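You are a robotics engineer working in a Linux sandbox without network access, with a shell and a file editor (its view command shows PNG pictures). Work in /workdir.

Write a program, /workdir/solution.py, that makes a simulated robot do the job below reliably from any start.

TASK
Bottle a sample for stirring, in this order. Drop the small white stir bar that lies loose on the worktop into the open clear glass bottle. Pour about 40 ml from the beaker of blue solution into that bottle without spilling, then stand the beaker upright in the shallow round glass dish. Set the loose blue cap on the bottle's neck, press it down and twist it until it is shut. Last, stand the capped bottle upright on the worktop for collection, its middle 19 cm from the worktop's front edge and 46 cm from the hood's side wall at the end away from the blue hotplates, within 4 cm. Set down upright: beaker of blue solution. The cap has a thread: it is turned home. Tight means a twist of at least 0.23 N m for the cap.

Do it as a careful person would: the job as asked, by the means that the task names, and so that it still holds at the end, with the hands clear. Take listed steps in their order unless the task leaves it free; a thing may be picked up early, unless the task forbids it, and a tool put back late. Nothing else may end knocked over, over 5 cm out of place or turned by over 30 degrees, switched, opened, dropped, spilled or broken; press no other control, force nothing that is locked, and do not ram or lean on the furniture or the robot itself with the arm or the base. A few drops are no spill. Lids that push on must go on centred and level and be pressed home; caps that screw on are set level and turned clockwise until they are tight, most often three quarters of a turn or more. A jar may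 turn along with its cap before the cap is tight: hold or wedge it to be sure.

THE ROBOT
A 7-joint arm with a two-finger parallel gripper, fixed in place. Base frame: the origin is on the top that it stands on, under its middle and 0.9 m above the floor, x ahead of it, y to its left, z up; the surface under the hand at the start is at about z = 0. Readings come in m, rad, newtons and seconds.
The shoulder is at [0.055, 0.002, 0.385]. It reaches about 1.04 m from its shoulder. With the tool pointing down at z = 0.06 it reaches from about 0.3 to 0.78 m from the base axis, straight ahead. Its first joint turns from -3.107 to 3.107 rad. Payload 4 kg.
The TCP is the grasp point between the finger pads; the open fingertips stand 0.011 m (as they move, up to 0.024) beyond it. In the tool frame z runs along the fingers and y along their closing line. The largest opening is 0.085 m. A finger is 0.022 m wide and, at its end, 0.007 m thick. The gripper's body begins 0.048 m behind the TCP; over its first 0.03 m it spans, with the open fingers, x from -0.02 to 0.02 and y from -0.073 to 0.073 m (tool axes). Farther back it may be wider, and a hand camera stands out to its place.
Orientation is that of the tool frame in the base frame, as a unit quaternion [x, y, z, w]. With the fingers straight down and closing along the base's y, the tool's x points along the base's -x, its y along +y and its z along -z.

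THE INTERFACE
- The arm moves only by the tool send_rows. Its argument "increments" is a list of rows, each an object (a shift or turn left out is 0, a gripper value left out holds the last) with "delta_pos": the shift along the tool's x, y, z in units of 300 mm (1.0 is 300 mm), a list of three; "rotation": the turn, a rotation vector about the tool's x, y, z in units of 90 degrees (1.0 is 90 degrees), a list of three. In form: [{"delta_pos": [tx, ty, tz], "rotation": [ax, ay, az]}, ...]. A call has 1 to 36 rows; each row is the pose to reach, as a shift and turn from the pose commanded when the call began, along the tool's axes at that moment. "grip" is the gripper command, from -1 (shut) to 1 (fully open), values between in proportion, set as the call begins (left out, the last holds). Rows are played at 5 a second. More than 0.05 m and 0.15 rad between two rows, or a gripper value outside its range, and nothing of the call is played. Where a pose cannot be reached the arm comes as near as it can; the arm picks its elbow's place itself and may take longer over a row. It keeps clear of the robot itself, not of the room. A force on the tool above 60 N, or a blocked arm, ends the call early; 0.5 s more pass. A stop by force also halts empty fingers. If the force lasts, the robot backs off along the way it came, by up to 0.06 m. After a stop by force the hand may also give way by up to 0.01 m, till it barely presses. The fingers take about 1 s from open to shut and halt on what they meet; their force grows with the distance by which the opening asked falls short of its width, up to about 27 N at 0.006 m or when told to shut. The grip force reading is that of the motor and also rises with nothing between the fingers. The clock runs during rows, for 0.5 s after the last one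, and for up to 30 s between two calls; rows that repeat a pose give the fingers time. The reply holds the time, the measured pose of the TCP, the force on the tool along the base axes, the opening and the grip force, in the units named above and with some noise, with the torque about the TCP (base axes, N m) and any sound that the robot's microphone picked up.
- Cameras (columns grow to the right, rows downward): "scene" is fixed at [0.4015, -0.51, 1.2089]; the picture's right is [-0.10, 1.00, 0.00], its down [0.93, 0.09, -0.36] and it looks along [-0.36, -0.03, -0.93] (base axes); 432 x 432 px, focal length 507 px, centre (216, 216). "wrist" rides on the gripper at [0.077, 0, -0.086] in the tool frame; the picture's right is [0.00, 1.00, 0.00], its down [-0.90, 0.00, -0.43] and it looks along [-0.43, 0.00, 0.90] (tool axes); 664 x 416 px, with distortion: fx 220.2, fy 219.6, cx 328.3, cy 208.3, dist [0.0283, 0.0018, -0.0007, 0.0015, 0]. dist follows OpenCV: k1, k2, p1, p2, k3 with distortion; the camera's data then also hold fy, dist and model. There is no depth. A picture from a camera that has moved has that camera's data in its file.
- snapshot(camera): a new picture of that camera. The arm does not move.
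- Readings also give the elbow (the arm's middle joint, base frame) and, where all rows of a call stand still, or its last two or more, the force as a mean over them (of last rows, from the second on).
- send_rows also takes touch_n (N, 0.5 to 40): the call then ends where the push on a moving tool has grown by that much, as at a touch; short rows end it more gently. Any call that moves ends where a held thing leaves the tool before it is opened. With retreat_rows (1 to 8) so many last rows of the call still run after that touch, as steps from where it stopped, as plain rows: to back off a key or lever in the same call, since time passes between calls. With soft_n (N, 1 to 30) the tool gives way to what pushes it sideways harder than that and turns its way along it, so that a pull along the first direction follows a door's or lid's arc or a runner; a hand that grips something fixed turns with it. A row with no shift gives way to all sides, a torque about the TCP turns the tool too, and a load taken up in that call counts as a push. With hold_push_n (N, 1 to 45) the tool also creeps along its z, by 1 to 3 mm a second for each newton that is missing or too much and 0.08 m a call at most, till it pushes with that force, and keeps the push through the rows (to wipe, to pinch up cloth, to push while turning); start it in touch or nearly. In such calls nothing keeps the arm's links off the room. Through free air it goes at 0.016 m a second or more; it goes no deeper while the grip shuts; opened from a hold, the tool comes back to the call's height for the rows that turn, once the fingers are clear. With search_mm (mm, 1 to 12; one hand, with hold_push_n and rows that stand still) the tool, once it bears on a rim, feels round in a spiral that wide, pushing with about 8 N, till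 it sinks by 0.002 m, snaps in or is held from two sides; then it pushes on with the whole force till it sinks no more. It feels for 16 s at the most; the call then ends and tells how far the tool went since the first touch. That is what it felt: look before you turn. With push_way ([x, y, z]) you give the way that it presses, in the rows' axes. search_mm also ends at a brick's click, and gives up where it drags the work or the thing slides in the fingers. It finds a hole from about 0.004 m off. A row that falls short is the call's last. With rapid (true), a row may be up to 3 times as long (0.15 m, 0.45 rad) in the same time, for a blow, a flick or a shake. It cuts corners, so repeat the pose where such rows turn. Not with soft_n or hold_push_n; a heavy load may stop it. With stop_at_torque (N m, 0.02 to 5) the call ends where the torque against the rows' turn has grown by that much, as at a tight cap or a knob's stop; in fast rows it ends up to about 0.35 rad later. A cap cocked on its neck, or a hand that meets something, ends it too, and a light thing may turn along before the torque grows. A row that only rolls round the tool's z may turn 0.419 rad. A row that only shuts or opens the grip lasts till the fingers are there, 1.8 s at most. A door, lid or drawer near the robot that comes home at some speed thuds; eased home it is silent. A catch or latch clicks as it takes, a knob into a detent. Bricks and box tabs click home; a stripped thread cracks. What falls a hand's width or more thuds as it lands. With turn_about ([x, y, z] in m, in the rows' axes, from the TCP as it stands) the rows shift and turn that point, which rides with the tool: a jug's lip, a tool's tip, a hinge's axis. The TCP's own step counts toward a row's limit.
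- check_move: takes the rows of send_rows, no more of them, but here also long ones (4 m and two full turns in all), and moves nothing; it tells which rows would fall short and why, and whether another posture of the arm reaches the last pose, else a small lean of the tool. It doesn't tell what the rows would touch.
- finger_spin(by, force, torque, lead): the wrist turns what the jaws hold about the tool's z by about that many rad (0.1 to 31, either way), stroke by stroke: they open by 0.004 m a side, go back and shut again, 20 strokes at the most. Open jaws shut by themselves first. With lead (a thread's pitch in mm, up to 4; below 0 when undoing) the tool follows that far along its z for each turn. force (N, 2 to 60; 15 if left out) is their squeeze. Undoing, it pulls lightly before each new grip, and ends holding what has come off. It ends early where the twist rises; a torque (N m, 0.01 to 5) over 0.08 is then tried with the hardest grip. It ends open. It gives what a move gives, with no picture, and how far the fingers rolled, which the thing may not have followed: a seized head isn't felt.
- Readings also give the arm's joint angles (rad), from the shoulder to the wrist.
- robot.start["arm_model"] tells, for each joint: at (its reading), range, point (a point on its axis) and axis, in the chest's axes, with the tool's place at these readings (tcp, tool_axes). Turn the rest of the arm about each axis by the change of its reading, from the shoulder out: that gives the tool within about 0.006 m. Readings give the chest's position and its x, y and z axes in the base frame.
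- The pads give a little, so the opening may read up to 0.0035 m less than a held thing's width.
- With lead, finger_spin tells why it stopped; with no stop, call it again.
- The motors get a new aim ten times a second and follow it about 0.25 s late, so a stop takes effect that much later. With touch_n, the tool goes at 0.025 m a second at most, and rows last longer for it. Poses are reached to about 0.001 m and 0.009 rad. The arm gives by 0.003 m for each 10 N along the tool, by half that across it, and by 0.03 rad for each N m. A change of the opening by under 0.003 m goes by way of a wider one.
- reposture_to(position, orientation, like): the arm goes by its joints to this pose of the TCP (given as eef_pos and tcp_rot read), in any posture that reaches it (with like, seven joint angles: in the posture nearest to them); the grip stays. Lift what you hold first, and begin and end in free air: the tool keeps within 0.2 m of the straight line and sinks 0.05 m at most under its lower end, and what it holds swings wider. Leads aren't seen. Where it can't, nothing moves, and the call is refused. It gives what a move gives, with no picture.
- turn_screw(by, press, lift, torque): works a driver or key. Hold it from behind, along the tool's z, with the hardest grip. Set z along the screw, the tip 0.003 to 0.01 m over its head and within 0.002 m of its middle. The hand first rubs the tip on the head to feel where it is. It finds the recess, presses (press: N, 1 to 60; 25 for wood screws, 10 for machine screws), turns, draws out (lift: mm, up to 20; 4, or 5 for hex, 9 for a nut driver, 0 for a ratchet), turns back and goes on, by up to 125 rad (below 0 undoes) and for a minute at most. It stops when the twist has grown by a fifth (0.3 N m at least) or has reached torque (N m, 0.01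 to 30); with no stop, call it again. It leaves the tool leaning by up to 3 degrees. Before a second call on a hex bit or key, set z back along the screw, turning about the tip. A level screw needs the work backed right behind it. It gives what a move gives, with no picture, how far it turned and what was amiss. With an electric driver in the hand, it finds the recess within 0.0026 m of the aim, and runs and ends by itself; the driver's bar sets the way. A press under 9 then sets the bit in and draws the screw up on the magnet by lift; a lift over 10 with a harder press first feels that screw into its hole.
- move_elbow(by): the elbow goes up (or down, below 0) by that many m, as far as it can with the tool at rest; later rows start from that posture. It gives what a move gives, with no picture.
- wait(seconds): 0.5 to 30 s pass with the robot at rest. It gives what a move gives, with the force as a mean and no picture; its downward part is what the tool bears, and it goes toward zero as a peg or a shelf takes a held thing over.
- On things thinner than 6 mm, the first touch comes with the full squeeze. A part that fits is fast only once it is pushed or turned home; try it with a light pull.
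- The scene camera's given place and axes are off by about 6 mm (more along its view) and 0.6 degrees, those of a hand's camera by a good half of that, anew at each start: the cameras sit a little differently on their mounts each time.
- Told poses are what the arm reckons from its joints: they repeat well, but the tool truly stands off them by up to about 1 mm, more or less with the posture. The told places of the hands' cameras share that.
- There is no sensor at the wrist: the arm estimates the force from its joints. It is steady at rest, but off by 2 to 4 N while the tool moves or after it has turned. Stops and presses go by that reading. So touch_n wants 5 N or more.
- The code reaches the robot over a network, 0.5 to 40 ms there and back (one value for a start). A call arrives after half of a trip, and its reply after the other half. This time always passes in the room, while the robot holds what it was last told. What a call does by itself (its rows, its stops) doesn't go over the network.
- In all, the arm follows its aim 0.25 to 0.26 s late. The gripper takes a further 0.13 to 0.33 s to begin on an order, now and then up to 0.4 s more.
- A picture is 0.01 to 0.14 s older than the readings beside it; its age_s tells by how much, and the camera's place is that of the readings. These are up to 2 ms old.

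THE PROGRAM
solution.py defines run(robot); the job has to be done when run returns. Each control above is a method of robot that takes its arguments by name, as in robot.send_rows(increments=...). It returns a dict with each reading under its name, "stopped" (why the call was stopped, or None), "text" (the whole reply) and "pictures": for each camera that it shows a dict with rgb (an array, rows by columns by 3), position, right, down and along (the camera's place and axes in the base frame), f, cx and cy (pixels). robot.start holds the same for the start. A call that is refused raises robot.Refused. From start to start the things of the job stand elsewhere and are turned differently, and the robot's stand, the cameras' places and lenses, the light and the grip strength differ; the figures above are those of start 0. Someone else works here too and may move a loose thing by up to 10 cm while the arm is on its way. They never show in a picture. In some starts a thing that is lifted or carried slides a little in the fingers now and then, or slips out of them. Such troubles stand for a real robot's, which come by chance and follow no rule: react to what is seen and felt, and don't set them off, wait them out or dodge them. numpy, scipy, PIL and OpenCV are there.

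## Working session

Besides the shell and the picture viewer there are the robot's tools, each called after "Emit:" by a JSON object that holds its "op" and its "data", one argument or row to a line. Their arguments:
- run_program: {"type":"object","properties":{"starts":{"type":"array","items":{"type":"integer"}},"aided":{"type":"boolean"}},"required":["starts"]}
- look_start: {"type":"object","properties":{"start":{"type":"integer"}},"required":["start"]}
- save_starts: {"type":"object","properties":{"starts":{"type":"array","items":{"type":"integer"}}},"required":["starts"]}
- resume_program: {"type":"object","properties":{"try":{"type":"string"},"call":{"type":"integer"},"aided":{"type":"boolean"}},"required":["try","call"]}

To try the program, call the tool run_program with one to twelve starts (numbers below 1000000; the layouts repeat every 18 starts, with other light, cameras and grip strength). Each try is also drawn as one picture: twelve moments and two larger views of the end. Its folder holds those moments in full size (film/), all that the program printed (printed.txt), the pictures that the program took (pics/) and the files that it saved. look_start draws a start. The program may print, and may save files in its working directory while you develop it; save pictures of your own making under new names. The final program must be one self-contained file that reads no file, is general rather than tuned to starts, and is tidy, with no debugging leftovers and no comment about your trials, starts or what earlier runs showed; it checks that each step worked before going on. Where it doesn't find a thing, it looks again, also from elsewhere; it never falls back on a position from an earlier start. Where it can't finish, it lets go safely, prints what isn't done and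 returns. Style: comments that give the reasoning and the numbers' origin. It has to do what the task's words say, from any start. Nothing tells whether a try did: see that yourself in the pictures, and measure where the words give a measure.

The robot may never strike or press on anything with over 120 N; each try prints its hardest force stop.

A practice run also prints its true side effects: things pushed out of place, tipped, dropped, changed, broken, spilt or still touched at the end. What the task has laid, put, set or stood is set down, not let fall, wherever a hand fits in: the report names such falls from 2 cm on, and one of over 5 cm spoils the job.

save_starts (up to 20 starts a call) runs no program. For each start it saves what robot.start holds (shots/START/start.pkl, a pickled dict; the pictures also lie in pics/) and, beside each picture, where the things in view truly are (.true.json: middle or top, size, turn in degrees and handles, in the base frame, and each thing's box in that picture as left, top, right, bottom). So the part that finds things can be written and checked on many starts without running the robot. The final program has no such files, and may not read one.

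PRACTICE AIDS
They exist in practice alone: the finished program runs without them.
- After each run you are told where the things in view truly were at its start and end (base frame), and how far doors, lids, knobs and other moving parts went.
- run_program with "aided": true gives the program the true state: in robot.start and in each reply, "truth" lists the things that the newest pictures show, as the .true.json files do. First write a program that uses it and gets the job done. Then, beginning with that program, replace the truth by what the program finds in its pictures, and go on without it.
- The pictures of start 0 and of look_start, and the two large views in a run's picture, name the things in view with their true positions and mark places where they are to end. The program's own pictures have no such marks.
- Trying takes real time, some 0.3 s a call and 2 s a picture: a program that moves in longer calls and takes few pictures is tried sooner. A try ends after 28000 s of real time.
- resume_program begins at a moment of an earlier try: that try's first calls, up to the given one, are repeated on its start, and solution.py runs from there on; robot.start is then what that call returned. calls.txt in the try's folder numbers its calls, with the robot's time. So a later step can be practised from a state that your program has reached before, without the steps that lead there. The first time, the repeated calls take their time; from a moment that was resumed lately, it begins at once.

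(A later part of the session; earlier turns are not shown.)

```bash
cd /workdir && cat src/p5_job.py
```

```text
# ---------------------------------------------------------------- the job

DOSE, LEAST_DOSE, TIGHT = 40, 35, 0.23
# The cap is turned by the fingertips on its top, with nearly the most that hold_push_n gives. At this opening
# the fingers' links stand in line under the push; wider, they fold at the knuckle, and narrower, the tips skid.
TIPS_APART, PUSH = 0.015, 44
PITCH = 0.004
AZIMUTHS = rad(np.arange(0, 360, 20))


class Job(Worker):
    def __init__(self, robot):
        super().__init__(robot)
        self.bar_let_go = self.bar_in = self.cap_on = self.cap_tight = self.bottle_still = False
        self.full, self.poured, self.thread_travel = None, 0.0, 0.0

    def find_things(self, shift):
        """Surveys the worktop, and takes from it how the last step has ended."""
        places, names = self.places, ['beaker', 'dish', 'bottle', 'cap']
        views = self.survey(names + ['bar'] * (not self.bar_in) + ['capped'] * self.cap_on, shift)
        if 'capped' in places:
            names = ['beaker', 'dish', 'capped']
        elif 'bottle' in places and 'cap' in places:
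            self.cap_on = False
        # A bar that was let go in the mouth and lies nowhere on the worktop is in the bottle.
        if self.bar_let_go and 'bottle' in places and apart(places.get('bar', places['bottle']), places['bottle']) < 0.035:
            self.bar_in = True
        names += ['bar'] * (not self.bar_in)
        for name in set(places) - set(names):
            del places[name]
        if missing := [name for name in names if name not in places]:
            raise Trouble('not found: ' + ', '.join(missing))
        if self.goal is None:
            self.measure_room(views)

    def follow_mouth(self):
        """With a load just over the bottle, which hides part of its rim: whether the mouth
        is where it should be. Its place is refined by what shows."""
        view = self.look()
        mouth = fit_ring(view, self.places['bottle'], RINGS['bottle'], least=0.3)
        if not mouth or mouth.score < 0.5 or apart(mouth.centre, self.places['bottle']) > 0.005:
            return False
        ray = (mouth.centre - view.camera()[0]) @ view.camera()[1]
        self.places['bottle'] = view.onto(ray[None], UP * RINGS['bottle'].top)[0]
        return True

    # The stir bar

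    def bar_grasps(self, _):
        """The fingertips stop 2 mm over the worktop and take the bar by one half, so that the other
        can dip into the mouth. A bar taken a little askew swings into line as they shut."""
        for angle in self.angles['bar'] + np.array([0, np.pi]):
            for skew in (0, -12, 12, -24, 24):
                for lean in (0, -12, 12, -24):
                    azimuth, axes = angle + rad(skew), tool_axes(angle + rad(skew), rad(lean))
                    z = 0.002 + finger_tip(0.01) * np.cos(rad(lean)) + 0.011 * abs(np.sin(rad(lean)))
                    middle = self.places['bar'] + heading(azimuth) * 0.008 * (1 + lean / 24)
                    tool = at(middle - axes[:, 2] * 0.021, z), axes
                    yield self.grasp('bar', tool, azimuth, 0.00015 * abs(skew) + 0.00012 * abs(lean))

    def bar_over_mouth(self, hold, azimuth):
        """The bar points down into the mouth at 60 degrees, with the fingertips 5 mm over the rim."""
        axes = turn(UP * azimuth) @ turn([0, -rad(60), 0])
        pose = holding_at(hold, self.places['bottle'] + 0.0015 * heading(azimuth) - axes[:, 2] * BAR_RADIUS, axes)
        lowest = (pose[1] @ [-0.011, 0, finger_tip(0.022)])[2]
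        return raised(pose, RINGS['bottle'].top + 0.005 - lowest)

    def bar_drops(self, hold):
        for azimuth in AZIMUTHS:
            pose = self.bar_over_mouth(hold, azimuth)
            # Seen from a hand that leans more, the mouth is too flat an ellipse.
            look, over = facing(self.places['bottle'], tool_axes(azimuth, rad(40))), raised(pose, HOVER)
            yield Move([look, over, pose, over], ('bottle',), 0, None, azimuth)

    def drop_bar(self):
        if not self.take('bar', self.bar_grasps, self.bar_drops):
            raise Trouble('there is no clear way to the bar')
        self.bar_let_go = False
        self.carry(raised(self.arm.aim, HOVER))
        for _ in range(3):
            move = self.bring('bottle', self.bar_drops)
            pose = self.bar_over_mouth(self.hold, move.azimuth)
            self.carry(raised(pose, HOVER), shifted(pose, UP * 0.02))
            if self.follow_mouth():
                break
        else:
            raise Trouble("the bottle's mouth does not show under the bar")
        pose = self.bar_over_mouth(self.hold, move.azimuth)
        if self.feel_down(pose, 10) > 0.003 or not self.has_hold():
            raise Trouble('the bar did not reach the mouth')
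        self.arm.grip(0.022)
        self.hold = None
        self.carry(raised(pose, HOVER))
        self.arm.grip(0.085)
        self.bar_let_go = True
        self.bar_in = self.bar_shows_in_bottle(move.azimuth)
        if not self.bar_in:
            raise Trouble('the bar does not show in the bottle')

    def bar_shows_in_bottle(self, azimuth):
        """Looks through the glass from beside the neck. Gleams shift from view to view, the bar does not."""
        bottle, views, found = self.places['bottle'], [], []
        for swing, off in ((0, 0.08), (25, 0.1), (-25, 0.1), (0, 0.12), (15, 0.06), (-15, 0.06)):
            over = at(bottle - off * heading(azimuth + rad(swing)), 0.325)
            pose = camera_at(over, tool_axes(azimuth, rad(40)))
            if self.is_clear(pose):
                self.carry(pose)
                views.append(self.look())
                found += [s for s in bar_sightings(views[-1], around(bottle, 0.03), 0.07) if apart(s.centre, bottle) < 0.028]
                if agreeing(found, views, 0.005):
                    return bool(self.sight(views[-1], 'bottle'))
        return False

    # The beaker

    def leaning_grasp(self, place, azimuth):
        """Leaning 45 degrees toward the spout, the hand is as far from level before the pour as after it."""
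        return at(place, 0.045), tool_axes(azimuth, rad(45))

    def pouring_grasps(self, _):
        spout = self.angles['beaker']
        for skew in (0, -15, 15, -30, 30):
            yield self.grasp('beaker', self.leaning_grasp(self.places['beaker'], spout + rad(skew)), spout,
                             0.00015 * abs(skew))

    def upright_grasps(self, _):
        """With the spout clear of the fingers: from straight above, or leaning where that is out of reach."""
        spout = self.angles['beaker']
        for skew in rad([0, 180, -25, 25, 155, 205, -50, 50, 130, 230]):
            for lean in (0, 20, 40):
                tool = at(self.places['beaker'], 0.055 - 0.0002 * lean), tool_axes(spout + skew, rad(lean))
                yield self.grasp('beaker', tool, spout, 0.001 * abs(np.sin(skew)) + 0.00003 * lean)

    def pouring_stands(self):
        """Places and spout directions, near the beaker, that leave the leaning hand room and easy reach."""
        start = self.places['beaker']
        for place in self.free_places('beaker', np.array([start[0], np.clip(start[1], 0.55, 0.75)]), 14):
            for i, azimuth in enumerate(rad([120, 150, 90, 60, 180, 30])):
                grasp = self.leaning_grasp(place, azimuth)
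                if (place[1] > 0.54 and abs(wrap(azimuth - self.angles['beaker'])) > rad(20)
                        and self.room.hand(line(raised(grasp, HOVER), grasp, 0.05), 0.085, ('beaker',)) > 0.015):
                    yield 0.015 * apart(place, start) + 0.0005 * i, place, azimuth

    def turn_beaker(self):
        """Stands the beaker so that it can be taken for pouring."""
        stands = list(self.pouring_stands())

        def turnings(hold):
            return [stand_move(hold, place, 0, azimuth, (), cost) for cost, place, azimuth in stands]

        if not self.take('beaker', self.upright_grasps, turnings):
            raise Trouble('there is no clear way to the beaker')
        self.carry(shifted(self.arm.aim, UP * 0.012))
        plan = self.plan(turnings)
        if not plan:
            raise Trouble('there is no free place to turn the beaker')
        self.move_over(plan[0].poses[1])
        self.lower(plan[0].poses[1])
        self.release()
        self.seek('beaker')

    def move_over(self, pose):
        """Carries the load over a pose: 12 mm over the worktop where the way is free, else over everything."""
        low = shifted(pose, UP * 0.012)
        if self.arm.aim[0][2] < low[0][2] + 0.01 and self.is_clear(low):
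            self.carry(low, step=0.012)
        else:
            self.carry(raised(self.arm.aim, HOVER), raised(pose, HOVER))

    def pouring(self, hold, azimuth, tilt):
        """The tool pose for a tilt of the beaker. The lip stays 3 mm short of the mouth's middle,
        as low over it as the beaker's wall allows."""
        axes = turn(UP * azimuth) @ turn([0, tilt, 0])
        height = 0.136 + np.interp(tilt, rad([0, 30, 40, 50, 70]), [0.11, 0.07, 0.024, 0.014, 0.008])
        return holding_at(hold, at(self.places['bottle'], height) - 0.003 * heading(azimuth) - axes @ LIP, axes)

    def pours(self, hold):
        for azimuth in np.r_[AZIMUTHS, AZIMUTHS + rad(10)]:
            poses = [self.pouring(hold, azimuth, tilt) for tilt in rad([0, 30, 45, 74, 45, 30, 0])]
            yield Move([facing(self.places['bottle'], poses[0][1])] + poses, ('bottle',), 0, hold, azimuth)

    def dish_moves(self, hold):
        for move in self.standings(hold, self.places['dish'], 0.003, ('dish',)):
            yield move._replace(poses=[facing(self.places['dish'], move.poses[0][1])] + move.poses)

    def follow_rim(self):
        """Corrects the hold by where the beaker's rim shows; returns the picture, the rim's centre and its bulge."""
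        view = self.look()
        view.open[:] = 1
        base, axes = compose(self.arm.pose, self.hold.pose)
        rim, bulge = held_rim(view, base + axes[:, 2] * LIP[2], axes)
        if (np.abs(bulge) < 0.0008).mean() < 0.45:
            raise Trouble("the beaker's rim does not show where the hand should hold it")
        self.hold = Hold('beaker', compose(inverse(self.arm.pose), (rim - axes[:, 2] * LIP[2], axes)))
        return view, rim, bulge

    def gauge(self):
        """Lets the solution settle, and measures how the upright beaker sits in the hand; returns the ml in it."""
        for _ in range(3):
            self.robot.wait(seconds=2)
            view, rim, bulge = self.follow_rim()
            if (surface := held_surface(view, rim)) is not None:
                break
        else:
            raise Trouble('the level in the beaker cannot be read')
        axes = compose(self.arm.pose, self.hold.pose)[1]
        bulge = ndimage.gaussian_filter1d(np.clip(bulge, -0.0005, 0.004), 2, mode='wrap')
        bulge[np.cos(ROUND) < 0.7] = 0
        peak = np.maximum(bulge - 0.5 * bulge.max(), 0)
        if bulge.max() > 0.001:
            axes = axes @ turn(UP * (peak @ wrap(ROUND)) / peak.sum())
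        depth = np.linalg.norm(rim - surface)
        # The line from surface to rim gives the beaker's axis to about half a degree.
        tipped = np.cross(axes[:, 2], (rim - surface) / depth)
        if np.linalg.norm(tipped) > rad(0.7):
            axes = turn(tipped) @ axes
        self.hold = Hold('beaker', compose(inverse(self.arm.pose), (rim - axes[:, 2] * LIP[2], axes)))
        return 1e6 * np.pi * BORE ** 2 * (DEPTH - depth)

    def pour_once(self, end):
        """Tilts the beaker over the bottle as far as end; returns the ml that it holds afterwards."""
        azimuth = self.bring('bottle', self.pours, self.dish_moves).azimuth

        def tilt_through(*tilts):
            self.carry(*[self.pouring(self.hold, azimuth, tilt) for tilt in tilts])

        tilt_through(0)
        volume = self.gauge()
        # Well before the solution reaches the lip, mouth and rim are both close under the camera.
        ready = tilt_that_keeps(volume) - rad(8)
        tilt_through(*np.linspace(0, ready - rad(4), 9)[1:])
        if self.follow_mouth():
            self.follow_rim()
            tilt_through(ready)
            # A thin stream clings to the spout and dribbles, so the tilt is brisk both ways;
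            # 2 s let the solution run down to the lip's level.
            there = np.linspace(ready, end, int(np.ceil((end - ready) / rad(6))) + 1)[1:]
            back = np.linspace(end, ready, int(np.ceil((end - ready) / rad(7.5))) + 1)[1:]
            if self.arm.play([self.pouring(self.hold, azimuth, tilt) for tilt in [*there, *[end] * 10, *back]]):
                tilt_through(ready)
        tilt_through(*np.linspace(ready, 0, 9)[1:])
        return self.gauge()

    def pour(self):
        if not self.take('beaker', self.pouring_grasps, self.pours, self.dish_moves):
            self.turn_beaker()
            if not (self.take('beaker', self.pouring_grasps, self.pours, self.dish_moves)
                    or self.take('beaker', self.pouring_grasps, self.pours)):
                raise Trouble('the beaker cannot be taken for pouring')
        self.carry(raised(self.arm.aim, HOVER))
        volume = self.gauge()
        self.full = self.full or volume
        extra = 0.0
        for _ in range(4):
            self.poured = self.full - volume
            if self.poured >= LEAST_DOSE:
                return
            end = tilt_that_keeps(self.full - DOSE) + extra
            before, volume = volume, self.pour_once(end)
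            # A short pour tells by how much the beaker lags behind the hand.
            if before - volume > 2:
                extra = np.clip(end - tilt_that_keeps(volume), 0, rad(4))
        raise Trouble(f'only {self.poured:.0f} ml are poured')

    def beaker_in_dish(self):
        return not self.hold and apart(self.places['beaker'], self.places['dish']) < 0.013

    def stand_beaker(self):
        if not self.hold:
            if not self.take('beaker', self.upright_grasps, self.dish_moves):
                raise Trouble('there is no clear way from the beaker to the dish')
            self.carry(raised(self.arm.aim, HOVER))
        move = self.bring('dish', self.dish_moves)
        self.follow_rim()
        if self.lower(standing(self.hold, self.places['dish'], 0.003, move.azimuth)) > 0.007:
            # Either it has slid down in the fingers, or it is on the dish's rim, 12 mm over the floor.
            if self.follow_rim()[1][2] > LIP[2] + 0.01:
                self.carry(raised(self.arm.aim, HOVER))
                raise Trouble("the beaker bears on something higher than the dish's floor")
        self.release()
        self.undisturbed('beaker')
        self.undisturbed('dish')
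        if not self.beaker_in_dish():
            raise Trouble('the beaker does not stand in the dish')

    # The cap

    def cap_grasps(self, _):
        """The pads cover the cap's whole height. Close to the bottle the hand may lean away from it."""
        for azimuth in rad(np.arange(0, 360, 30)):
            for lean in (0, -10, 10):
                axes = tool_axes(azimuth, rad(lean))
                tool = at(self.places['cap'] - axes[:, 2] * 0.012, 0.026 + 0.0001 * abs(lean)), axes
                yield self.grasp('cap', tool, azimuth, 0.0004 * abs(lean))

    def cap_moves(self, hold):
        """Loose on the neck, the cap's lower edge is 0.12 m high."""
        for move in self.standings(hold, self.places['bottle'], 0.12, ('bottle',)):
            yield move._replace(poses=[facing(self.places['bottle'], move.poses[0][1])] + move.poses)

    def set_cap(self):
        if not self.take('cap', self.cap_grasps, self.cap_moves):
            raise Trouble('there is no clear way to the cap')
        self.carry(raised(self.arm.aim, HOVER))
        move = self.bring('bottle', self.cap_moves)
        pose = standing(self.hold, self.places['bottle'], 0.12, move.azimuth)
        # A cap that has caught on the rim stops 16 mm high.
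        if self.lower(pose) > 0.012:
            self.find_neck(pose)
        self.release()
        del self.places['cap']
        self.places['capped'] = at(self.places.pop('bottle'), LOOSE_TOP)
        self.cap_on = True

    def find_neck(self, pose):
        """The cap has under a millimetre of play. Rubbing it round on the rim would only rock the light bottle,
        so it is lifted and tried again at points of a spiral, each of which covers a radius of 0.7 mm."""
        lag = at(pose[0] - self.arm.pose[0], 0)
        for k in range(24):
            spot = shifted(pose, lag + 0.0007 * np.sqrt(k) * heading(2.4 * k))
            self.carry(shifted(self.arm.aim, UP * 0.006), raised(spot, self.arm.aim[0][2] + 0.006))
            self.arm.play(line(self.arm.aim, spot, 0.002), touch_n=6)
            if self.arm.pose[0][2] - pose[0][2] < 0.012:
                self.feel_down(spot, 6, 0.012)
                return
        raise Trouble('the cap does not go down over the neck')

    def strokes(self, _):
        """Clockwise turns with the fingertips on the cap's top, as long as the arm has room for."""
        position = at(self.places['capped'], self.capped_top + finger_tip(TIPS_APART))
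        for span, cost in ((170, 0), (120, 0.004), (80, 0.008)):
            for azimuth in AZIMUTHS:
                poses = [(position, tool_axes(azimuth - rad(span) * k)) for k in (0, 0.6, 0.8, 1)]
                yield self.grasp('capped', poses[0], azimuth, cost)._replace(
                    poses=[raised(poses[0], HOVER), *poses, raised(poses[-1], HOVER)])

    def stroke(self, poses):
        """Presses the cap down and turns it through the poses; returns how many turns
        it went, how far it sank, and the twist on the last part."""
        arm = self.arm
        arm.grip(TIPS_APART)
        if abs(self.feel_down(poses[0], 8, 0.008)) > 0.006:
            raise Trouble("the fingertips did not meet the cap's top")
        # The push bends the arm outward, which would drag the bottle; so it is built up in
        # three steps, and after each the hand gives way to the side force by 0.8 mm a newton.
        eased = np.zeros(3)
        for push in (PUSH / 3, PUSH * 2 / 3, PUSH):
            arm.play([arm.aim] * 8, hold_push_n=push)
            give = 0.0008 * at(arm.force, 0)
            arm.play([shifted(arm.aim, give)] * 3, hold_push_n=push)
            eased += give
        start, twists = arm.pose, []
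        for _, axes in poses[1:]:
            if arm.play(line(arm.aim, (arm.aim[0], axes)), hold_push_n=PUSH) or arm.gap > 2 * TIPS_APART:
                twists = []
                break
            twists.append(arm.reply['torque'][2])
        end = arm.pose
        # Back the way it was loaded. As the fingers spring back, the robot may take that for a lost load and stop.
        arm.go(end[0] - eased + UP * 0.0009 * PUSH, step=0.008)
        for _ in range(3):
            arm.aim = arm.pose
            if not arm.go(at(end[0], HOVER)):
                break
        self.places['capped'] = at(end[0], self.capped_top)
        turns = Rotation.from_matrix(start[1].T @ end[1]).magnitude() / (2 * np.pi)
        # The torque reading has an offset that changes with the posture; the free hand tells it.
        twist = np.mean(twists) - arm.reply['torque'][2] if twists else 0.0
        return turns, min(start[0][2] - end[0][2], 1.2 * PITCH * turns), twist

    def tighten(self):
        """One hand cannot hold the bottle too, so the push does: the worktop's friction takes about 0.009 N m
        for each newton, 0.4 N m in all. Gripped from the side, the cap would slide through the pads at half that
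        push. The cap is tight when the thread has drawn it down, and then, over two strokes, it sinks much less
        than the pitch would have it and turns against that friction. A twist reads true to about 0.15 N m."""
        last = np.zeros(3)
        for _ in range(14):
            move = self.approach('capped', self.strokes)
            if not move:
                raise Trouble('there is no room to turn the cap')
            stroke = np.array(self.stroke(move.poses[1:-1]))
            self.thread_travel += stroke[1]
            self.capped_top = np.clip(LOOSE_TOP - self.thread_travel, HOME_TOP, LOOSE_TOP)
            (turns, sunk, twist), last = (last + stroke) / 2, stroke
            if self.thread_travel > PITCH / 2 and sunk < 0.6 * PITCH * turns and twist > TIGHT + 0.1:
                self.cap_tight = True
                return
        raise Trouble('the cap does not come tight')

    # The bottle

    def deliveries(self, hold):
        """The place asked for; if something stands close by, one up to 25 mm off it."""
        for off, angle in [(0, 0)] + [(0.025, angle) for angle in rad(np.arange(0, 360, 60))]:
            place = self.goal + off * heading(angle)
            for move in self.standings(hold, place, 0, cost=0.3 * off):
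                yield move._replace(poses=[shifted(move.poses[1], UP * 0.012), move.poses[1], move.poses[2]])

    def bottle_grasps(self, _):
        """By the cap, with the fingertips level with its lower edge, 15 mm over the bottle's shoulder."""
        for azimuth in rad(np.arange(0, 360, 30)):
            move = self.grasp('capped', (at(self.places['capped'], 0.144), tool_axes(azimuth)), azimuth, 0)
            yield move._replace(poses=move.poses[:2] + [shifted(move.poses[1], UP * 0.012)])

    def bottle_delivered(self):
        return 'capped' in self.places and apart(self.places['capped'], self.goal) < 0.03

    def deliver(self):
        if not self.take('capped', self.bottle_grasps, self.deliveries):
            raise Trouble('there is no clear way for the bottle')
        self.carry(shifted(self.arm.aim, UP * 0.012))
        plan = self.plan(self.deliveries)
        if not plan:
            raise Trouble('there is no clear way for the bottle')
        self.move_over(plan[0].poses[1])
        self.lower(plan[0].poses[1])
        self.release()
        self.undisturbed('capped')
        if not self.bottle_delivered():
            raise Trouble('the bottle does not stand at its place')

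    def contents_rest(self):
        """Whether the bottle's floor looks alike for 6 s. Blurred by 2 mm, grain changes it
        by under a tenth, and a moving bar by a third or more."""
        floor, last = grid(*around(self.places['capped'], 0.024), 0.012, 0.001), None
        for _ in range(5):
            view = self.look()
            shade = cv2.GaussianBlur(view.sample(view.grey, floor), (0, 0), 2)
            shade -= np.median(shade)
            if last is not None and np.abs(shade - last).max() > 0.18:
                return False
            last = shade
            self.robot.wait(seconds=1)
        return True

    def steady(self):
        """The bar may keep moving in a bottle that has been set down; a short grip on the bottle stills it."""
        for _ in range(5):
            self.bottle_still = self.contents_rest()
            if self.bottle_still:
                return
            if self.take('capped', self.bottle_grasps):
                self.release()
        raise Trouble('the stir bar keeps moving in the bottle')

    def steps(self):
        """What is left to do, in order."""
        known = all(name in self.places for name in ('beaker', 'dish'))
        steps = [(self.bar_in, 'drop the stir bar into the bottle', self.drop_bar),
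                 (self.poured >= LEAST_DOSE, f'pour {DOSE} ml into the bottle', self.pour),
                 (known and self.beaker_in_dish(), 'stand the beaker in the dish', self.stand_beaker),
                 (self.cap_on, 'set the cap on the bottle', self.set_cap),
                 (self.cap_tight, 'tighten the cap', self.tighten),
                 (self.bottle_delivered(), 'stand the bottle at its place', self.deliver),
                 (self.bottle_still, 'see that bottle and bar are at rest', self.steady)]
        return [(text, step) for done, text, step in steps if not done]


def run(robot):
    job = Job(robot)
    try:
        for attempt in range(12):
            try:
                job.find_things(0.03 * heading(2.4 * attempt) * (attempt > 0))
                while steps := job.steps():
                    print(f'Next: {steps[0][0]}.')
                    steps[0][1]()
                break
            except Trouble as trouble:
                print(f'Trouble: {trouble}.')
                job.empty_hand()
    except (Trouble, robot.Refused) as trouble:
        print(f'Stopped: {trouble}.')
    left = [text for text, _ in job.steps()]
    print('Not done: ' + '; '.join(left) + '.' if left else f'Done, with {job.poured:.0f} ml poured.')
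```

```bash
cd /workdir && cat src/p2_view.py src/p3_find.py
```

```text
# ---------------------------------------------------------------- pictures

class View:
    """A wrist picture with its camera in the hood frame. mount holds the shift (m) and
    turn (rad), in the camera's own axes, by which its told place is off; all views share it."""

    def __init__(self, picture, frame, mount, tool, gap, load=NOTHING):
        self.rgb = picture['rgb'].astype(np.float32) + 8
        self.grey = np.log(self.rgb.mean(2))
        self.told = (frame @ np.array(picture['position']),
                     frame @ np.column_stack([picture[k] for k in ('right', 'down', 'along')]))
        self.matrix = np.array([[picture['f'], 0, picture['cx']],
                                [0, picture.get('fy', picture['f']), picture['cy']], [0, 0, 1.0]])
        self.dist = np.array(picture.get('dist', np.zeros(5)), float)
        self.mount, self.tool = mount, tool
        self.open = self.past_hand(gap, load)
        # The worktop's colour takes the camera's colour cast out of what counts as blue.
        floor = grid(-0.08, 0.14, 0.25, 1.0, 0.0, 0.01)
        colours = self.sample(self.rgb, floor)[self.sees(floor)]
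        self.worktop = np.median(colours if len(colours) > 20 else self.rgb[self.open > 0], 0)
        self.white = np.log(self.rgb[..., 2])
        self.blue = np.log(self.rgb[..., 2] / self.rgb[..., 0] * self.worktop[0] / self.worktop[2])

    def camera(self, mount=None):
        mount = self.mount if mount is None else mount
        return self.told[0] + self.told[1] @ mount[:3], self.told[1] @ turn(mount[3:])

    def project(self, p):
        position, axes = self.camera()
        x, y, depth = (axes.T @ (p - position).reshape(-1, 3).T).astype(np.float32)
        depth = np.maximum(depth, 1e-3)
        x, y = np.clip(x / depth, -3, 3), np.clip(y / depth, -3, 3)
        k1, k2, p1, p2, k3 = self.dist.tolist()
        (fx, _, cx), (_, fy, cy), _ = self.matrix.tolist()
        r = x * x + y * y
        g = 1 + r * (k1 + r * (k2 + r * k3))
        x, y = x * g + 2 * p1 * x * y + p2 * (r + 2 * x * x), y * g + p1 * (r + 2 * y * y) + 2 * p2 * x * y
        return np.stack([fx * x + cx, fy * y + cy], -1).reshape(p.shape[:-1] + (2,))

    def rays(self, pixels):
        """Directions through pixels, in the camera's axes."""
        flat = cv2.undistortPoints(np.array(pixels, float).reshape(-1, 1, 2), self.matrix, self.dist)[:, 0]
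        return np.c_[flat, np.ones(len(flat))]

    def onto(self, rays, point, normal=UP, mount=None):
        """Where rays meet the plane through point."""
        position, axes = self.camera(mount)
        d = rays @ axes.T
        return position + d * ((point - position) @ normal / (d @ normal))[:, None]

    def sample(self, image, p):
        return cv2.remap(image, self.project(p), None, cv2.INTER_LINEAR, borderMode=cv2.BORDER_CONSTANT)

    def sees(self, p):
        return self.sample(self.open, p) > 0.99

    def past_hand(self, gap, load):
        """1 where the room is in view, 0 where fingers, linkage, palm or the thing held are."""
        tip, half = finger_tip(gap), gap / 2
        parts = [[(x, y, z) for x in (-0.037, 0.037) for y in (-0.04, 0.04) for z in (-0.075, -0.06)]]
        # Pad, finger and knuckle of one side: half their width, and their corners as (y, z).
        links = [(0.011, [(half, tip), (half + 0.007, tip), (half, tip - 0.04), (half + 0.01, tip - 0.04)]),
                 (0.014, [(half + 0.008, tip - 0.02), (half + 0.004, tip - 0.05), (half + 0.03, tip - 0.046)]),
                 (0.02, [(half, tip - 0.046), (half + 0.012, tip - 0.046), (0.003, -0.078), (0.022, -0.078)]),
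                 (0.009, [(half + 0.02, tip - 0.048), (half + 0.031, tip - 0.048), (0.03, -0.078), (0.075, -0.078)])]
        parts += [[(i * width, side * y, z) for i in (-1, 1) for y, z in corners]
                  for side in (-1, 1) for width, corners in links]
        mask = np.ones(self.grey.shape, np.uint8)
        for corners in parts + ([load] if len(load) else []):
            self.blank(mask, np.array(corners) @ self.tool[1].T + self.tool[0])
        return cv2.erode(mask, np.ones((9, 9), np.uint8)).astype(np.float32)

    def blank(self, mask, corners):
        cv2.fillConvexPoly(mask, cv2.convexHull(self.project(corners).astype(np.int32)), 0)


def grid(x0, x1, y0, y1, z, cell):
    """Points of a level plane, indexed [x, y]."""
    x, y = np.meshgrid(np.arange(x0, x1, cell), np.arange(y0, y1, cell), indexing='ij')
    return np.stack([x, y, np.full_like(x, z)], -1)


def around(centre, reach):
    return centre[0] - reach, centre[0] + reach, centre[1] - reach, centre[1] + reach


# Seen from above, a glass rim is a dark ring: its radius, its height over the worktop, the
# width of its line, and the contrast (log of brightness) that the line has at the least.
Ring = namedtuple('Ring', 'radius top width contrast')
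RINGS = {'bottle': Ring(0.0170, 0.138, 0.003, 0.45),
         'beaker': Ring(0.0270, 0.077, 0.002, 0.18),
         'dish': Ring(0.0431, 0.0155, 0.001, 0.06)}
# The cap's top is so high on the worktop, loose on the neck, and screwed home.
CAP_RADIUS, CAP_TOP, LOOSE_TOP, HOME_TOP = 0.0226, 0.027, 0.147, 0.143
BAR_LENGTH, BAR_RADIUS = 0.033, 0.005

Sighting = namedtuple('Sighting', 'view centre score rays angle', defaults=(None, 0.0))
ROUND = np.linspace(0, 2 * np.pi, 90, endpoint=False)


def circle(centre, radii, axes=np.eye(3)):
    """Points round a centre, indexed [angle, radius]."""
    spokes = np.cos(ROUND)[:, None] * axes[:, 0] + np.sin(ROUND)[:, None] * axes[:, 1]
    return centre + spokes[:, None] * np.asarray(radii)[..., None]


def annulus(inner, outer, cell):
    n = int(outer / cell) + 1
    r = np.hypot(*np.mgrid[-n:n + 1, -n:n + 1]) * cell
    kernel = ((r >= inner) & (r <= outer)).astype(np.float32)
    return kernel / kernel.sum()


def masked_mean(image, seen, kernel, least=0.5):
    part = cv2.filter2D(seen, -1, kernel, borderType=cv2.BORDER_CONSTANT)
    total = cv2.filter2D(image * seen, -1, kernel, borderType=cv2.BORDER_CONSTANT)
    return np.where(part > least, total / np.maximum(part, least), np.nan)


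def peaks(score, least, count, apart):
    score = np.nan_to_num(score, nan=-1)
    spots = np.argwhere((score == ndimage.maximum_filter(score, apart)) & (score > least))
    return [tuple(i) for i in sorted(spots, key=lambda i: -score[tuple(i)])[:count]]


def trace_ring(view, centre, ring, band, axes=np.eye(3)):
    """Along each spoke, the darkest line within band of the ring: its radius and its
    contrast, which is nan where the spoke is hidden."""
    pixel = np.linalg.norm(centre - view.camera()[0]) / view.matrix[0, 0]
    width, step = max(ring.width, 1.6 * pixel), pixel / 3
    offsets = np.arange(-band - 2 * width, band + 2 * width, step)
    spokes = circle(centre, ring.radius + offsets, axes)
    grey = ndimage.uniform_filter1d(view.sample(view.grey, spokes), int(width / step) | 1, axis=1)
    flank = int(round(1.1 * width / step))
    dark = np.minimum(np.roll(grey, flank, 1), np.roll(grey, -flank, 1)) - grey
    dark[:, np.abs(offsets) > band] = -1
    contrast, place = dark.max(1), offsets[dark.argmax(1)]
    weight = np.maximum(dark - 0.5 * contrast[:, None], 0) * (np.abs(offsets - place[:, None]) < width) + 1e-9
    radii = ring.radius + (weight * offsets).sum(1) / weight.sum(1)
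    return radii, np.where(view.sees(spokes).all(1), contrast, np.nan)


def fit_ring(view, centre, ring, axes=np.eye(3), band=0.004, loose=0.01, least=0.5):
    """The ring nearest to centre, or None. Its size tells its distance; loose is how far
    (m, one sigma) it may lie off the plane through centre."""
    guess, normal = centre, axes[:, 2]
    pixel = np.linalg.norm(centre - view.camera()[0]) / view.matrix[0, 0]
    noise = max(0.0004, 0.45 * pixel)
    for reach in (band, 0.002):
        radii, contrast = trace_ring(view, centre, ring, reach, axes)
        seen, good = np.isfinite(contrast), np.nan_to_num(contrast) > 0.4 * ring.contrast
        if seen.mean() < least or good.sum() < 0.5 * seen.sum():
            return None
        rays = view.rays(view.project(circle(centre, radii[:, None], axes)[good, 0]))

        def misfit(c):
            off = np.linalg.norm(view.onto(rays, c, normal) - c, axis=1) - ring.radius
            return np.r_[off / noise, 3 * (c - guess) @ normal / loose]

        fit = optimize.least_squares(misfit, centre, loss='cauchy', x_scale=0.001, max_nfev=15)
        centre, inside = fit.x, np.abs(fit.fun[:-1]) < 2
    strength = min(1.0, np.median(contrast[seen]) / ring.contrast)
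    return Sighting(view, centre, inside.sum() / seen.sum() * strength ** 2, rays[inside])


def ring_sightings(view, name, area):
    ring, cell = RINGS[name], 0.0015
    plane = grid(*area, ring.top, cell)
    seen = view.sees(plane).astype(np.float32)
    lines = cv2.morphologyEx(view.sample(view.grey, plane), cv2.MORPH_BLACKHAT, np.ones((5, 5), np.uint8))
    lines = np.minimum(lines / (1.5 * ring.contrast), 1)
    on, inner, outer = (masked_mean(lines, seen, annulus(r - 0.0015, r + 0.0015, cell))
                        for r in ring.radius + np.array([0, -0.006, 0.006]))
    found = []
    for spot in peaks(on - (inner + outer) / 2, 0.12, 4, 9):
        sighting = fit_ring(view, plane[spot], ring)
        if sighting and sighting.score > 0.42 and abs(sighting.centre[2] - ring.top) < 0.015:
            # The known height tells the distance better than the ring's size in one picture.
            ray = (sighting.centre - view.camera()[0]) @ view.camera()[1]
            found.append(sighting._replace(centre=view.onto(ray[None], UP * ring.top)[0]))
    return found


def spout_evidence(sighting, axes=np.eye(3)):
    """For each direction, how far the beaker's rim bulges there (the spout stands out by 4.5 mm)."""
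    ring = RINGS['beaker']
    radii, contrast = trace_ring(sighting.view, sighting.centre, ring._replace(radius=ring.radius + 0.002),
                                 0.004, axes)
    good = np.nan_to_num(contrast) > 0.4 * ring.contrast
    bulge = np.where(good, radii - np.median(radii[good]), 0) if good.any() else np.zeros(len(ROUND))
    return (ndimage.gaussian_filter1d(bulge, 2, mode='wrap') - ndimage.gaussian_filter1d(bulge, 12, mode='wrap'))


def blue_outline(view, centre, radii, level, axes=np.eye(3)):
    """Rays to where, going outward along each spoke, the blue ends."""
    spokes = circle(centre, radii, axes)
    blue = view.sample(view.blue, spokes)
    edge = (blue[:, :-1] > level) & (blue[:, 1:] <= level) & (view.sees(spokes)[:, 1:])
    rows = np.flatnonzero(edge.any(1))
    last = edge.shape[1] - 1 - edge[rows, ::-1].argmax(1)
    share = (blue[rows, last] - level) / (blue[rows, last] - blue[rows, last + 1])
    points = spokes[rows, last] + share[:, None] * (spokes[rows, last + 1] - spokes[rows, last])
    return view.rays(view.project(points)) if len(rows) else np.zeros((0, 3))


def cap_sightings(view, area, top=CAP_TOP):
    """Blue patches whose outline is that of an upright cylinder of the cap's size."""
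    cell = 0.002
    plane = grid(*area, top, cell)
    seen = view.sees(plane).astype(np.float32)
    blue = (view.sample(view.blue, plane) > 0.3).astype(np.float32)
    score = (masked_mean(blue, seen, annulus(0, 0.02, cell), 0.6)
             - 0.7 * masked_mean(blue, seen, annulus(0.025, 0.033, cell), 0.3))
    found = []
    for spot in peaks(ndimage.gaussian_filter(np.nan_to_num(score), 1), 0.5, 3, 15):
        rays = blue_outline(view, plane[spot], np.arange(0.012, 0.042, 0.0005), 0.33)
        if len(rays) < 45:
            continue
        upper, lower = view.onto(rays, UP * top)[:, :2], view.onto(rays, UP * (top - 0.023))[:, :2]

        def misfit(xy):
            way = lower - upper
            share = np.clip(((xy - upper) * way).sum(1) / (way * way).sum(1), 0, 1)
            return (np.linalg.norm(upper + share[:, None] * way - xy, axis=1) - CAP_RADIUS) / 0.0007

        fit = optimize.least_squares(misfit, plane[spot][:2], loss='cauchy', x_scale=0.001, max_nfev=15)
        centre = at(fit.x, top)
        # The solution is much darker than the cap's top.
        face = np.median(view.sample(view.rgb[..., 2], circle(centre, [0.012])))
        score = (np.abs(fit.fun) < 2).mean() * min(1.0, face / view.worktop[2] / 0.75) ** 2
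        if score > 0.55:
            found.append(Sighting(view, centre, score, rays))
    return found


def bar_template(angle, cell):
    """The bar from above: a bright capsule in a narrow shadow."""
    n = int(0.022 / cell)
    x, y = np.mgrid[-n:n + 1, -n:n + 1] * cell
    along, across = x * np.cos(angle) + y * np.sin(angle), y * np.cos(angle) - x * np.sin(angle)
    out = np.hypot(np.maximum(np.abs(along) - BAR_LENGTH / 2 + BAR_RADIUS, 0), across) - BAR_RADIUS
    return np.interp(out, [-0.0025, 0.0008, 0.006], [1, -0.5, 0]).astype(np.float32)


def bar_match(view, area, cell, angles, darkest):
    """Correlation of the plane at the bar's height with the bar at each angle, indexed [angle, x, y].
    White shows best against the cream worktop in the blue channel; slow changes of light are taken out."""
    plane, window = grid(*area, 0.007, cell), (int(0.025 / cell) | 1,) * 2
    white = view.sample(view.white, plane)
    for _ in range(2):
        white = np.maximum(white, cv2.blur(white, window) - darkest)
    white -= cv2.blur(white, window)
    n = int(0.022 / cell)
    match = np.array([cv2.matchTemplate(white, bar_template(a, cell), cv2.TM_CCOEFF_NORMED) for a in angles])
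    return match * ndimage.minimum_filter(view.sees(plane), n + 1)[n:-n, n:-n], plane[n:-n, n:-n]


def bar_sightings(view, area, darkest=9.0):
    """Lines count as no darker than darkest (log of brightness), which helps among the bottle's black rims."""
    coarse = rad(np.arange(0, 180, 15))
    match, plane = bar_match(view, np.add(area, [-0.022, 0.022, -0.022, 0.022]), 0.002, coarse, darkest)
    found = []
    for spot in peaks(match.max(0), 0.45, 4, 15):
        angles = coarse[match[:, spot[0], spot[1]].argmax()] + rad(np.arange(-12, 13, 2))
        fine, points = bar_match(view, around(plane[spot], 0.026), 0.0005, angles, darkest)
        i, x, y = np.unravel_index(fine.argmax(), fine.shape)
        centre = points[x, y]
        # The bar is white, no duller than the bare worktop round it, and unlike a gleam
        # along the worktop's lip it stops short at both ends.
        middle, ring = circle(centre, [0.002]), circle(centre, [0.024])
        level, bare = np.median(view.sample(view.white, middle)), np.median(view.sample(view.white, ring))
        ends = view.sample(view.white, centre + np.multiply.outer([[-0.0115, -0.0195], [0.0115, 0.0195]],
                                                                  heading(angles[i])))
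        if (fine.max() > 0.5 and level > bare - 0.02 and bare > np.log(view.worktop[2]) - 0.4
                and (ends[:, 0] - ends[:, 1]).min() > 0.04 and -0.05 < np.median(view.sample(view.blue, middle)) < 0.3):
            found.append(Sighting(view, centre, min(1.0, fine.max() / 0.8) ** 2, None, angles[i]))
    return found


def sightings(view, name, area, capped_top):
    if name == 'cap':
        return cap_sightings(view, area)
    if name == 'capped':
        return cap_sightings(view, area, capped_top)
    if name == 'bar':
        return bar_sightings(view, area)
    found = ring_sightings(view, name, area)
    if name == 'beaker':
        # Of all beakers, the one with blue below its rim.
        found = [s for s in found if view.sample(view.blue, circle(at(s.centre, 0.02), [0.008, 0.016])).mean() > 0.15]
    return found


def agreeing(found, views, within):
    """The sightings of the place that most views agree on; a view that shows
    the place with nothing there counts against it."""
    best, best_score = [], 0.0
    for s in found:
        group = [max(near, key=lambda t: t.score) for v in views
                 if (near := [t for t in found if t.view is v and np.linalg.norm(t.centre - s.centre) < within])]
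        showing = sum(bool(v.sees(circle(s.centre, [0.03])).all()) for v in views if all(t.view is not v for t in group))
        score = sum(t.score for t in group) - 0.25 * showing
        if len(group) >= 2 and score > best_score:
            best, best_score = group, score
    return best


def calibrate(mount, groups):
    """Fits the camera's mount and the rings' centres to all sightings. The mount is known to
    about 3 mm (6 along the view) and 0.35 degrees; one sighting is worth three points of 0.3 mm."""
    centres = np.array([np.mean([s.centre for s in group], 0) for _, group in groups])

    def misfit(x):
        out = [x[:6] / [0.003, 0.003, 0.006, 0.006, 0.006, 0.006]]
        for (name, group), centre in zip(groups, x[6:].reshape(-1, 3)):
            out.append([(centre[2] - RINGS[name].top) / 0.0015])
            for s in group:
                off = np.linalg.norm(s.view.onto(s.rays, centre, UP, x[:6]) - centre, axis=1) - RINGS[name].radius
                out.append(np.arcsinh(off / 0.0007) * 0.7 / 0.3 * np.sqrt(3 / len(off)))
        return np.concatenate(out)

    x = optimize.least_squares(misfit, np.r_[mount, centres.ravel()], x_scale=0.001, max_nfev=20).x
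    mount[:] = x[:6]
    return x[6:].reshape(-1, 3)


def strongest_step(profile, width):
    """Index and size of the greatest rise from one stretch of a profile to the next."""
    mean = np.convolve(profile, np.ones(width) / width, 'valid')
    rise = np.nan_to_num(mean[width:] - mean[:-width], nan=-9)
    return rise.argmax() + width, rise.max()


def median_where_seen(view, image, plane, axis):
    seen = view.sees(plane)
    values = np.ma.median(np.ma.array(view.sample(image, plane), mask=~seen), axis).filled(np.nan)
    return np.where(seen.sum(axis) >= 12, values, np.nan)


def front_edge(views):
    """x of the step from the dull floor up to the bright worktop, or None."""
    found = []
    for view in views:
        for y in (0.3, 0.5, 0.7):
            plane = grid(-0.4, 0.0, y, y + 0.2, 0.0, 0.002)
            i, rise = strongest_step(median_where_seen(view, view.grey, plane, 1), 6)
            if rise > 0.15:
                found.append(plane[i, 0, 0])
    if len(found) < 3 or np.median(np.abs(found - np.median(found))) > 0.01:
        return None
    # The edge is rounded, so that what shows of it ends some 5 mm short.
    return np.median(found) - 0.005


def side_wall(views, front):
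    """y of the step from the cream worktop to the grey wall, or None.
    A cream bead 15 mm high runs along the wall's foot."""
    best = None, 0.04
    for view in views:
        plane = grid(front + 0.08, front + 0.28, 0.8, 1.35, 0.015, 0.002)
        i, rise = strongest_step(median_where_seen(view, view.blue, plane, 0), 15)
        if rise > best[1]:
            best = plane[0, i, 1], rise
    return best[0]



def outline(name):
    """Points on a thing's outline, in its own frame: origin under its middle, x toward the spout or along the bar."""
    if name == 'bar':
        return np.array([(x, y, z) for x in (-0.0165, 0.0165) for y in (-0.005, 0.005) for z in (0, 0.01)])
    floors = [0] + [top for _, top in BODIES[name]]
    return np.concatenate([circle(UP * z, [radius])[::6, 0] for floor, (radius, top) in zip(floors, BODIES[name])
                           for z in np.linspace(floor, top, 3)])


def clutter_points(views, places, front):
    """Points that fill the other glassware and tools behind the job's things. A cell of 4 mm is kept
    if every view shows it on a dark line (a glass rim), or every view in a colour unlike the worktop's."""
    cell = 0.004
    cells = np.mgrid[front + 0.3:front + 0.52:cell, 0.1:1.0:cell, 0.015:0.165:cell].astype(np.float32)
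    p = cells.reshape(3, -1).T
    alive, votes, left = np.full(len(p), 3, np.uint8), np.zeros(len(p), int), np.arange(len(p))
    for view in views:
        lines = cv2.morphologyEx(view.grey, cv2.MORPH_BLACKHAT, np.ones((7, 7), np.uint8)) > 0.11
        colour = np.log(view.rgb / view.worktop)
        solid = (np.ptp(colour, axis=2) > 0.16) | (colour.mean(2) < -0.55)
        marks = (cv2.dilate(lines.astype(np.uint8), np.ones((5, 5), np.uint8))
                 + 2 * cv2.dilate(solid.astype(np.uint8), np.ones((3, 3), np.uint8)))
        telling = (view.open > 0).astype(np.uint8)
        for name, place in places.items():
            view.blank(telling, outline(name) * 1.1 + at(place, 0))
        pixels = np.round(view.project(p[left])).astype(int)
        inside = (pixels >= 0).all(1) & (pixels < marks.shape[::-1]).all(1)
        u, v = pixels[inside].T
        told = left[inside][telling[v, u] > 0]
        alive[told] &= marks[v, u][telling[v, u] > 0]
        votes[told] += 1
        left = left[alive[left] > 0]
    kept = ((alive > 0) & (votes >= 3)).reshape(cells.shape[1:])
    labels, _ = ndimage.label(kept, np.ones((3, 3, 3)))
    kept &= np.bincount(labels.ravel())[labels] >= 8
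    # Clear walls don't show, so all below a rim is filled in, widening by 1 in 5 like a conical flask.
    height = (kept * cells[2]).max(2)
    r = np.hypot(*np.mgrid[-7:8, -7:8]) * cell
    height = ndimage.grey_dilation(height, structure=-5 * r, mode='constant')
    for name, place in places.items():
        height[np.hypot(cells[0, ..., 0] - place[0], cells[1, ..., 0] - place[1]) < BODIES[name][0][0] + 0.008] = 0
    return p[(cells[2] <= height[..., None]).ravel()]


# The beaker inside: its radius and depth, and its spout's tip in its own frame.
BORE, DEPTH, LIP = 0.0265, 0.074, np.array([0.031, 0.0, 0.076])


def fit_circle(view, rays, centre, radius, normal=UP):
    """Centre of the circle of a known radius through the rays, and how far each passes outside it."""
    fit = optimize.least_squares(
        lambda c: (np.linalg.norm(view.onto(rays, c, normal) - c, axis=1) - radius) / 0.0004,
        centre, loss='cauchy', x_scale=0.001, max_nfev=30)
    return fit.x, fit.fun * 0.0004


def held_rim(view, centre, axes):
    """Centre of the held beaker's rim and its bulge along each spoke. The beaker may have slid, so the
    dark ring is sought first. Its outer edge lies against the black fingers, so the inner one is traced,
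    half a millimetre inside the bore. It is blurred by 0.6 mm, since a sharp camera shows a thin second line there."""
    near = centre + np.mgrid[-8:9, -8:9, -20:7:2].reshape(3, -1).T * 0.001 @ axes.T
    inside, on = (view.sample(view.grey, near[:, None] + circle(0, [r], axes)[:, 0]).mean(1) for r in (0.0235, 0.027))
    centre, radii = near[(inside - on).argmax()], np.arange(0.0225, 0.0315, 0.0001)
    for _ in range(2):
        grey = ndimage.gaussian_filter1d(np.exp(view.sample(view.grey, circle(centre, radii, axes))), 6, axis=1)
        darkest = grey.min(1, keepdims=True)
        edge = radii[(grey < darkest + 0.18 * (grey[:, :1] - darkest)).argmax(1)]
        rays = view.rays(view.project(circle(centre, edge[:, None], axes)[:, 0]))
        centre, bulge = fit_circle(view, rays, centre, BORE - 0.0005, axes[:, 2])
    return centre, bulge


def held_surface(view, rim):
    """Centre of the solution's surface in the held beaker, or None; its size in the picture tells its depth.
    Shallow solution is paler, so the edge is put at a share of the blue just inside it."""
    centre, level = rim - UP * 0.045, 0.3
    for _ in range(3):
        rays = blue_outline(view, centre, np.arange(0.014, 0.034, 0.0003), level)
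        if len(rays) < 45:
            return None
        centre, off = fit_circle(view, rays, centre, BORE)
        level = 0.35 * np.median(view.sample(view.blue, circle(centre, [BORE - 0.001])))
    return centre if (np.abs(off) < 0.0008).mean() > 0.5 else None


def tilt_that_keeps(ml):
    """The tilt at which the beaker holds just so much: the cylinder's part below a level through the lip."""
    x, tilts = np.linspace(-BORE, BORE, 200), rad(np.arange(85, 30, -0.5))
    depth = np.maximum(DEPTH - np.outer(np.tan(tilts), BORE - x), 0)
    return np.interp(ml, 1e6 * (x[1] - x[0]) * depth @ (2 * np.sqrt(BORE ** 2 - x ** 2)), tilts)
```

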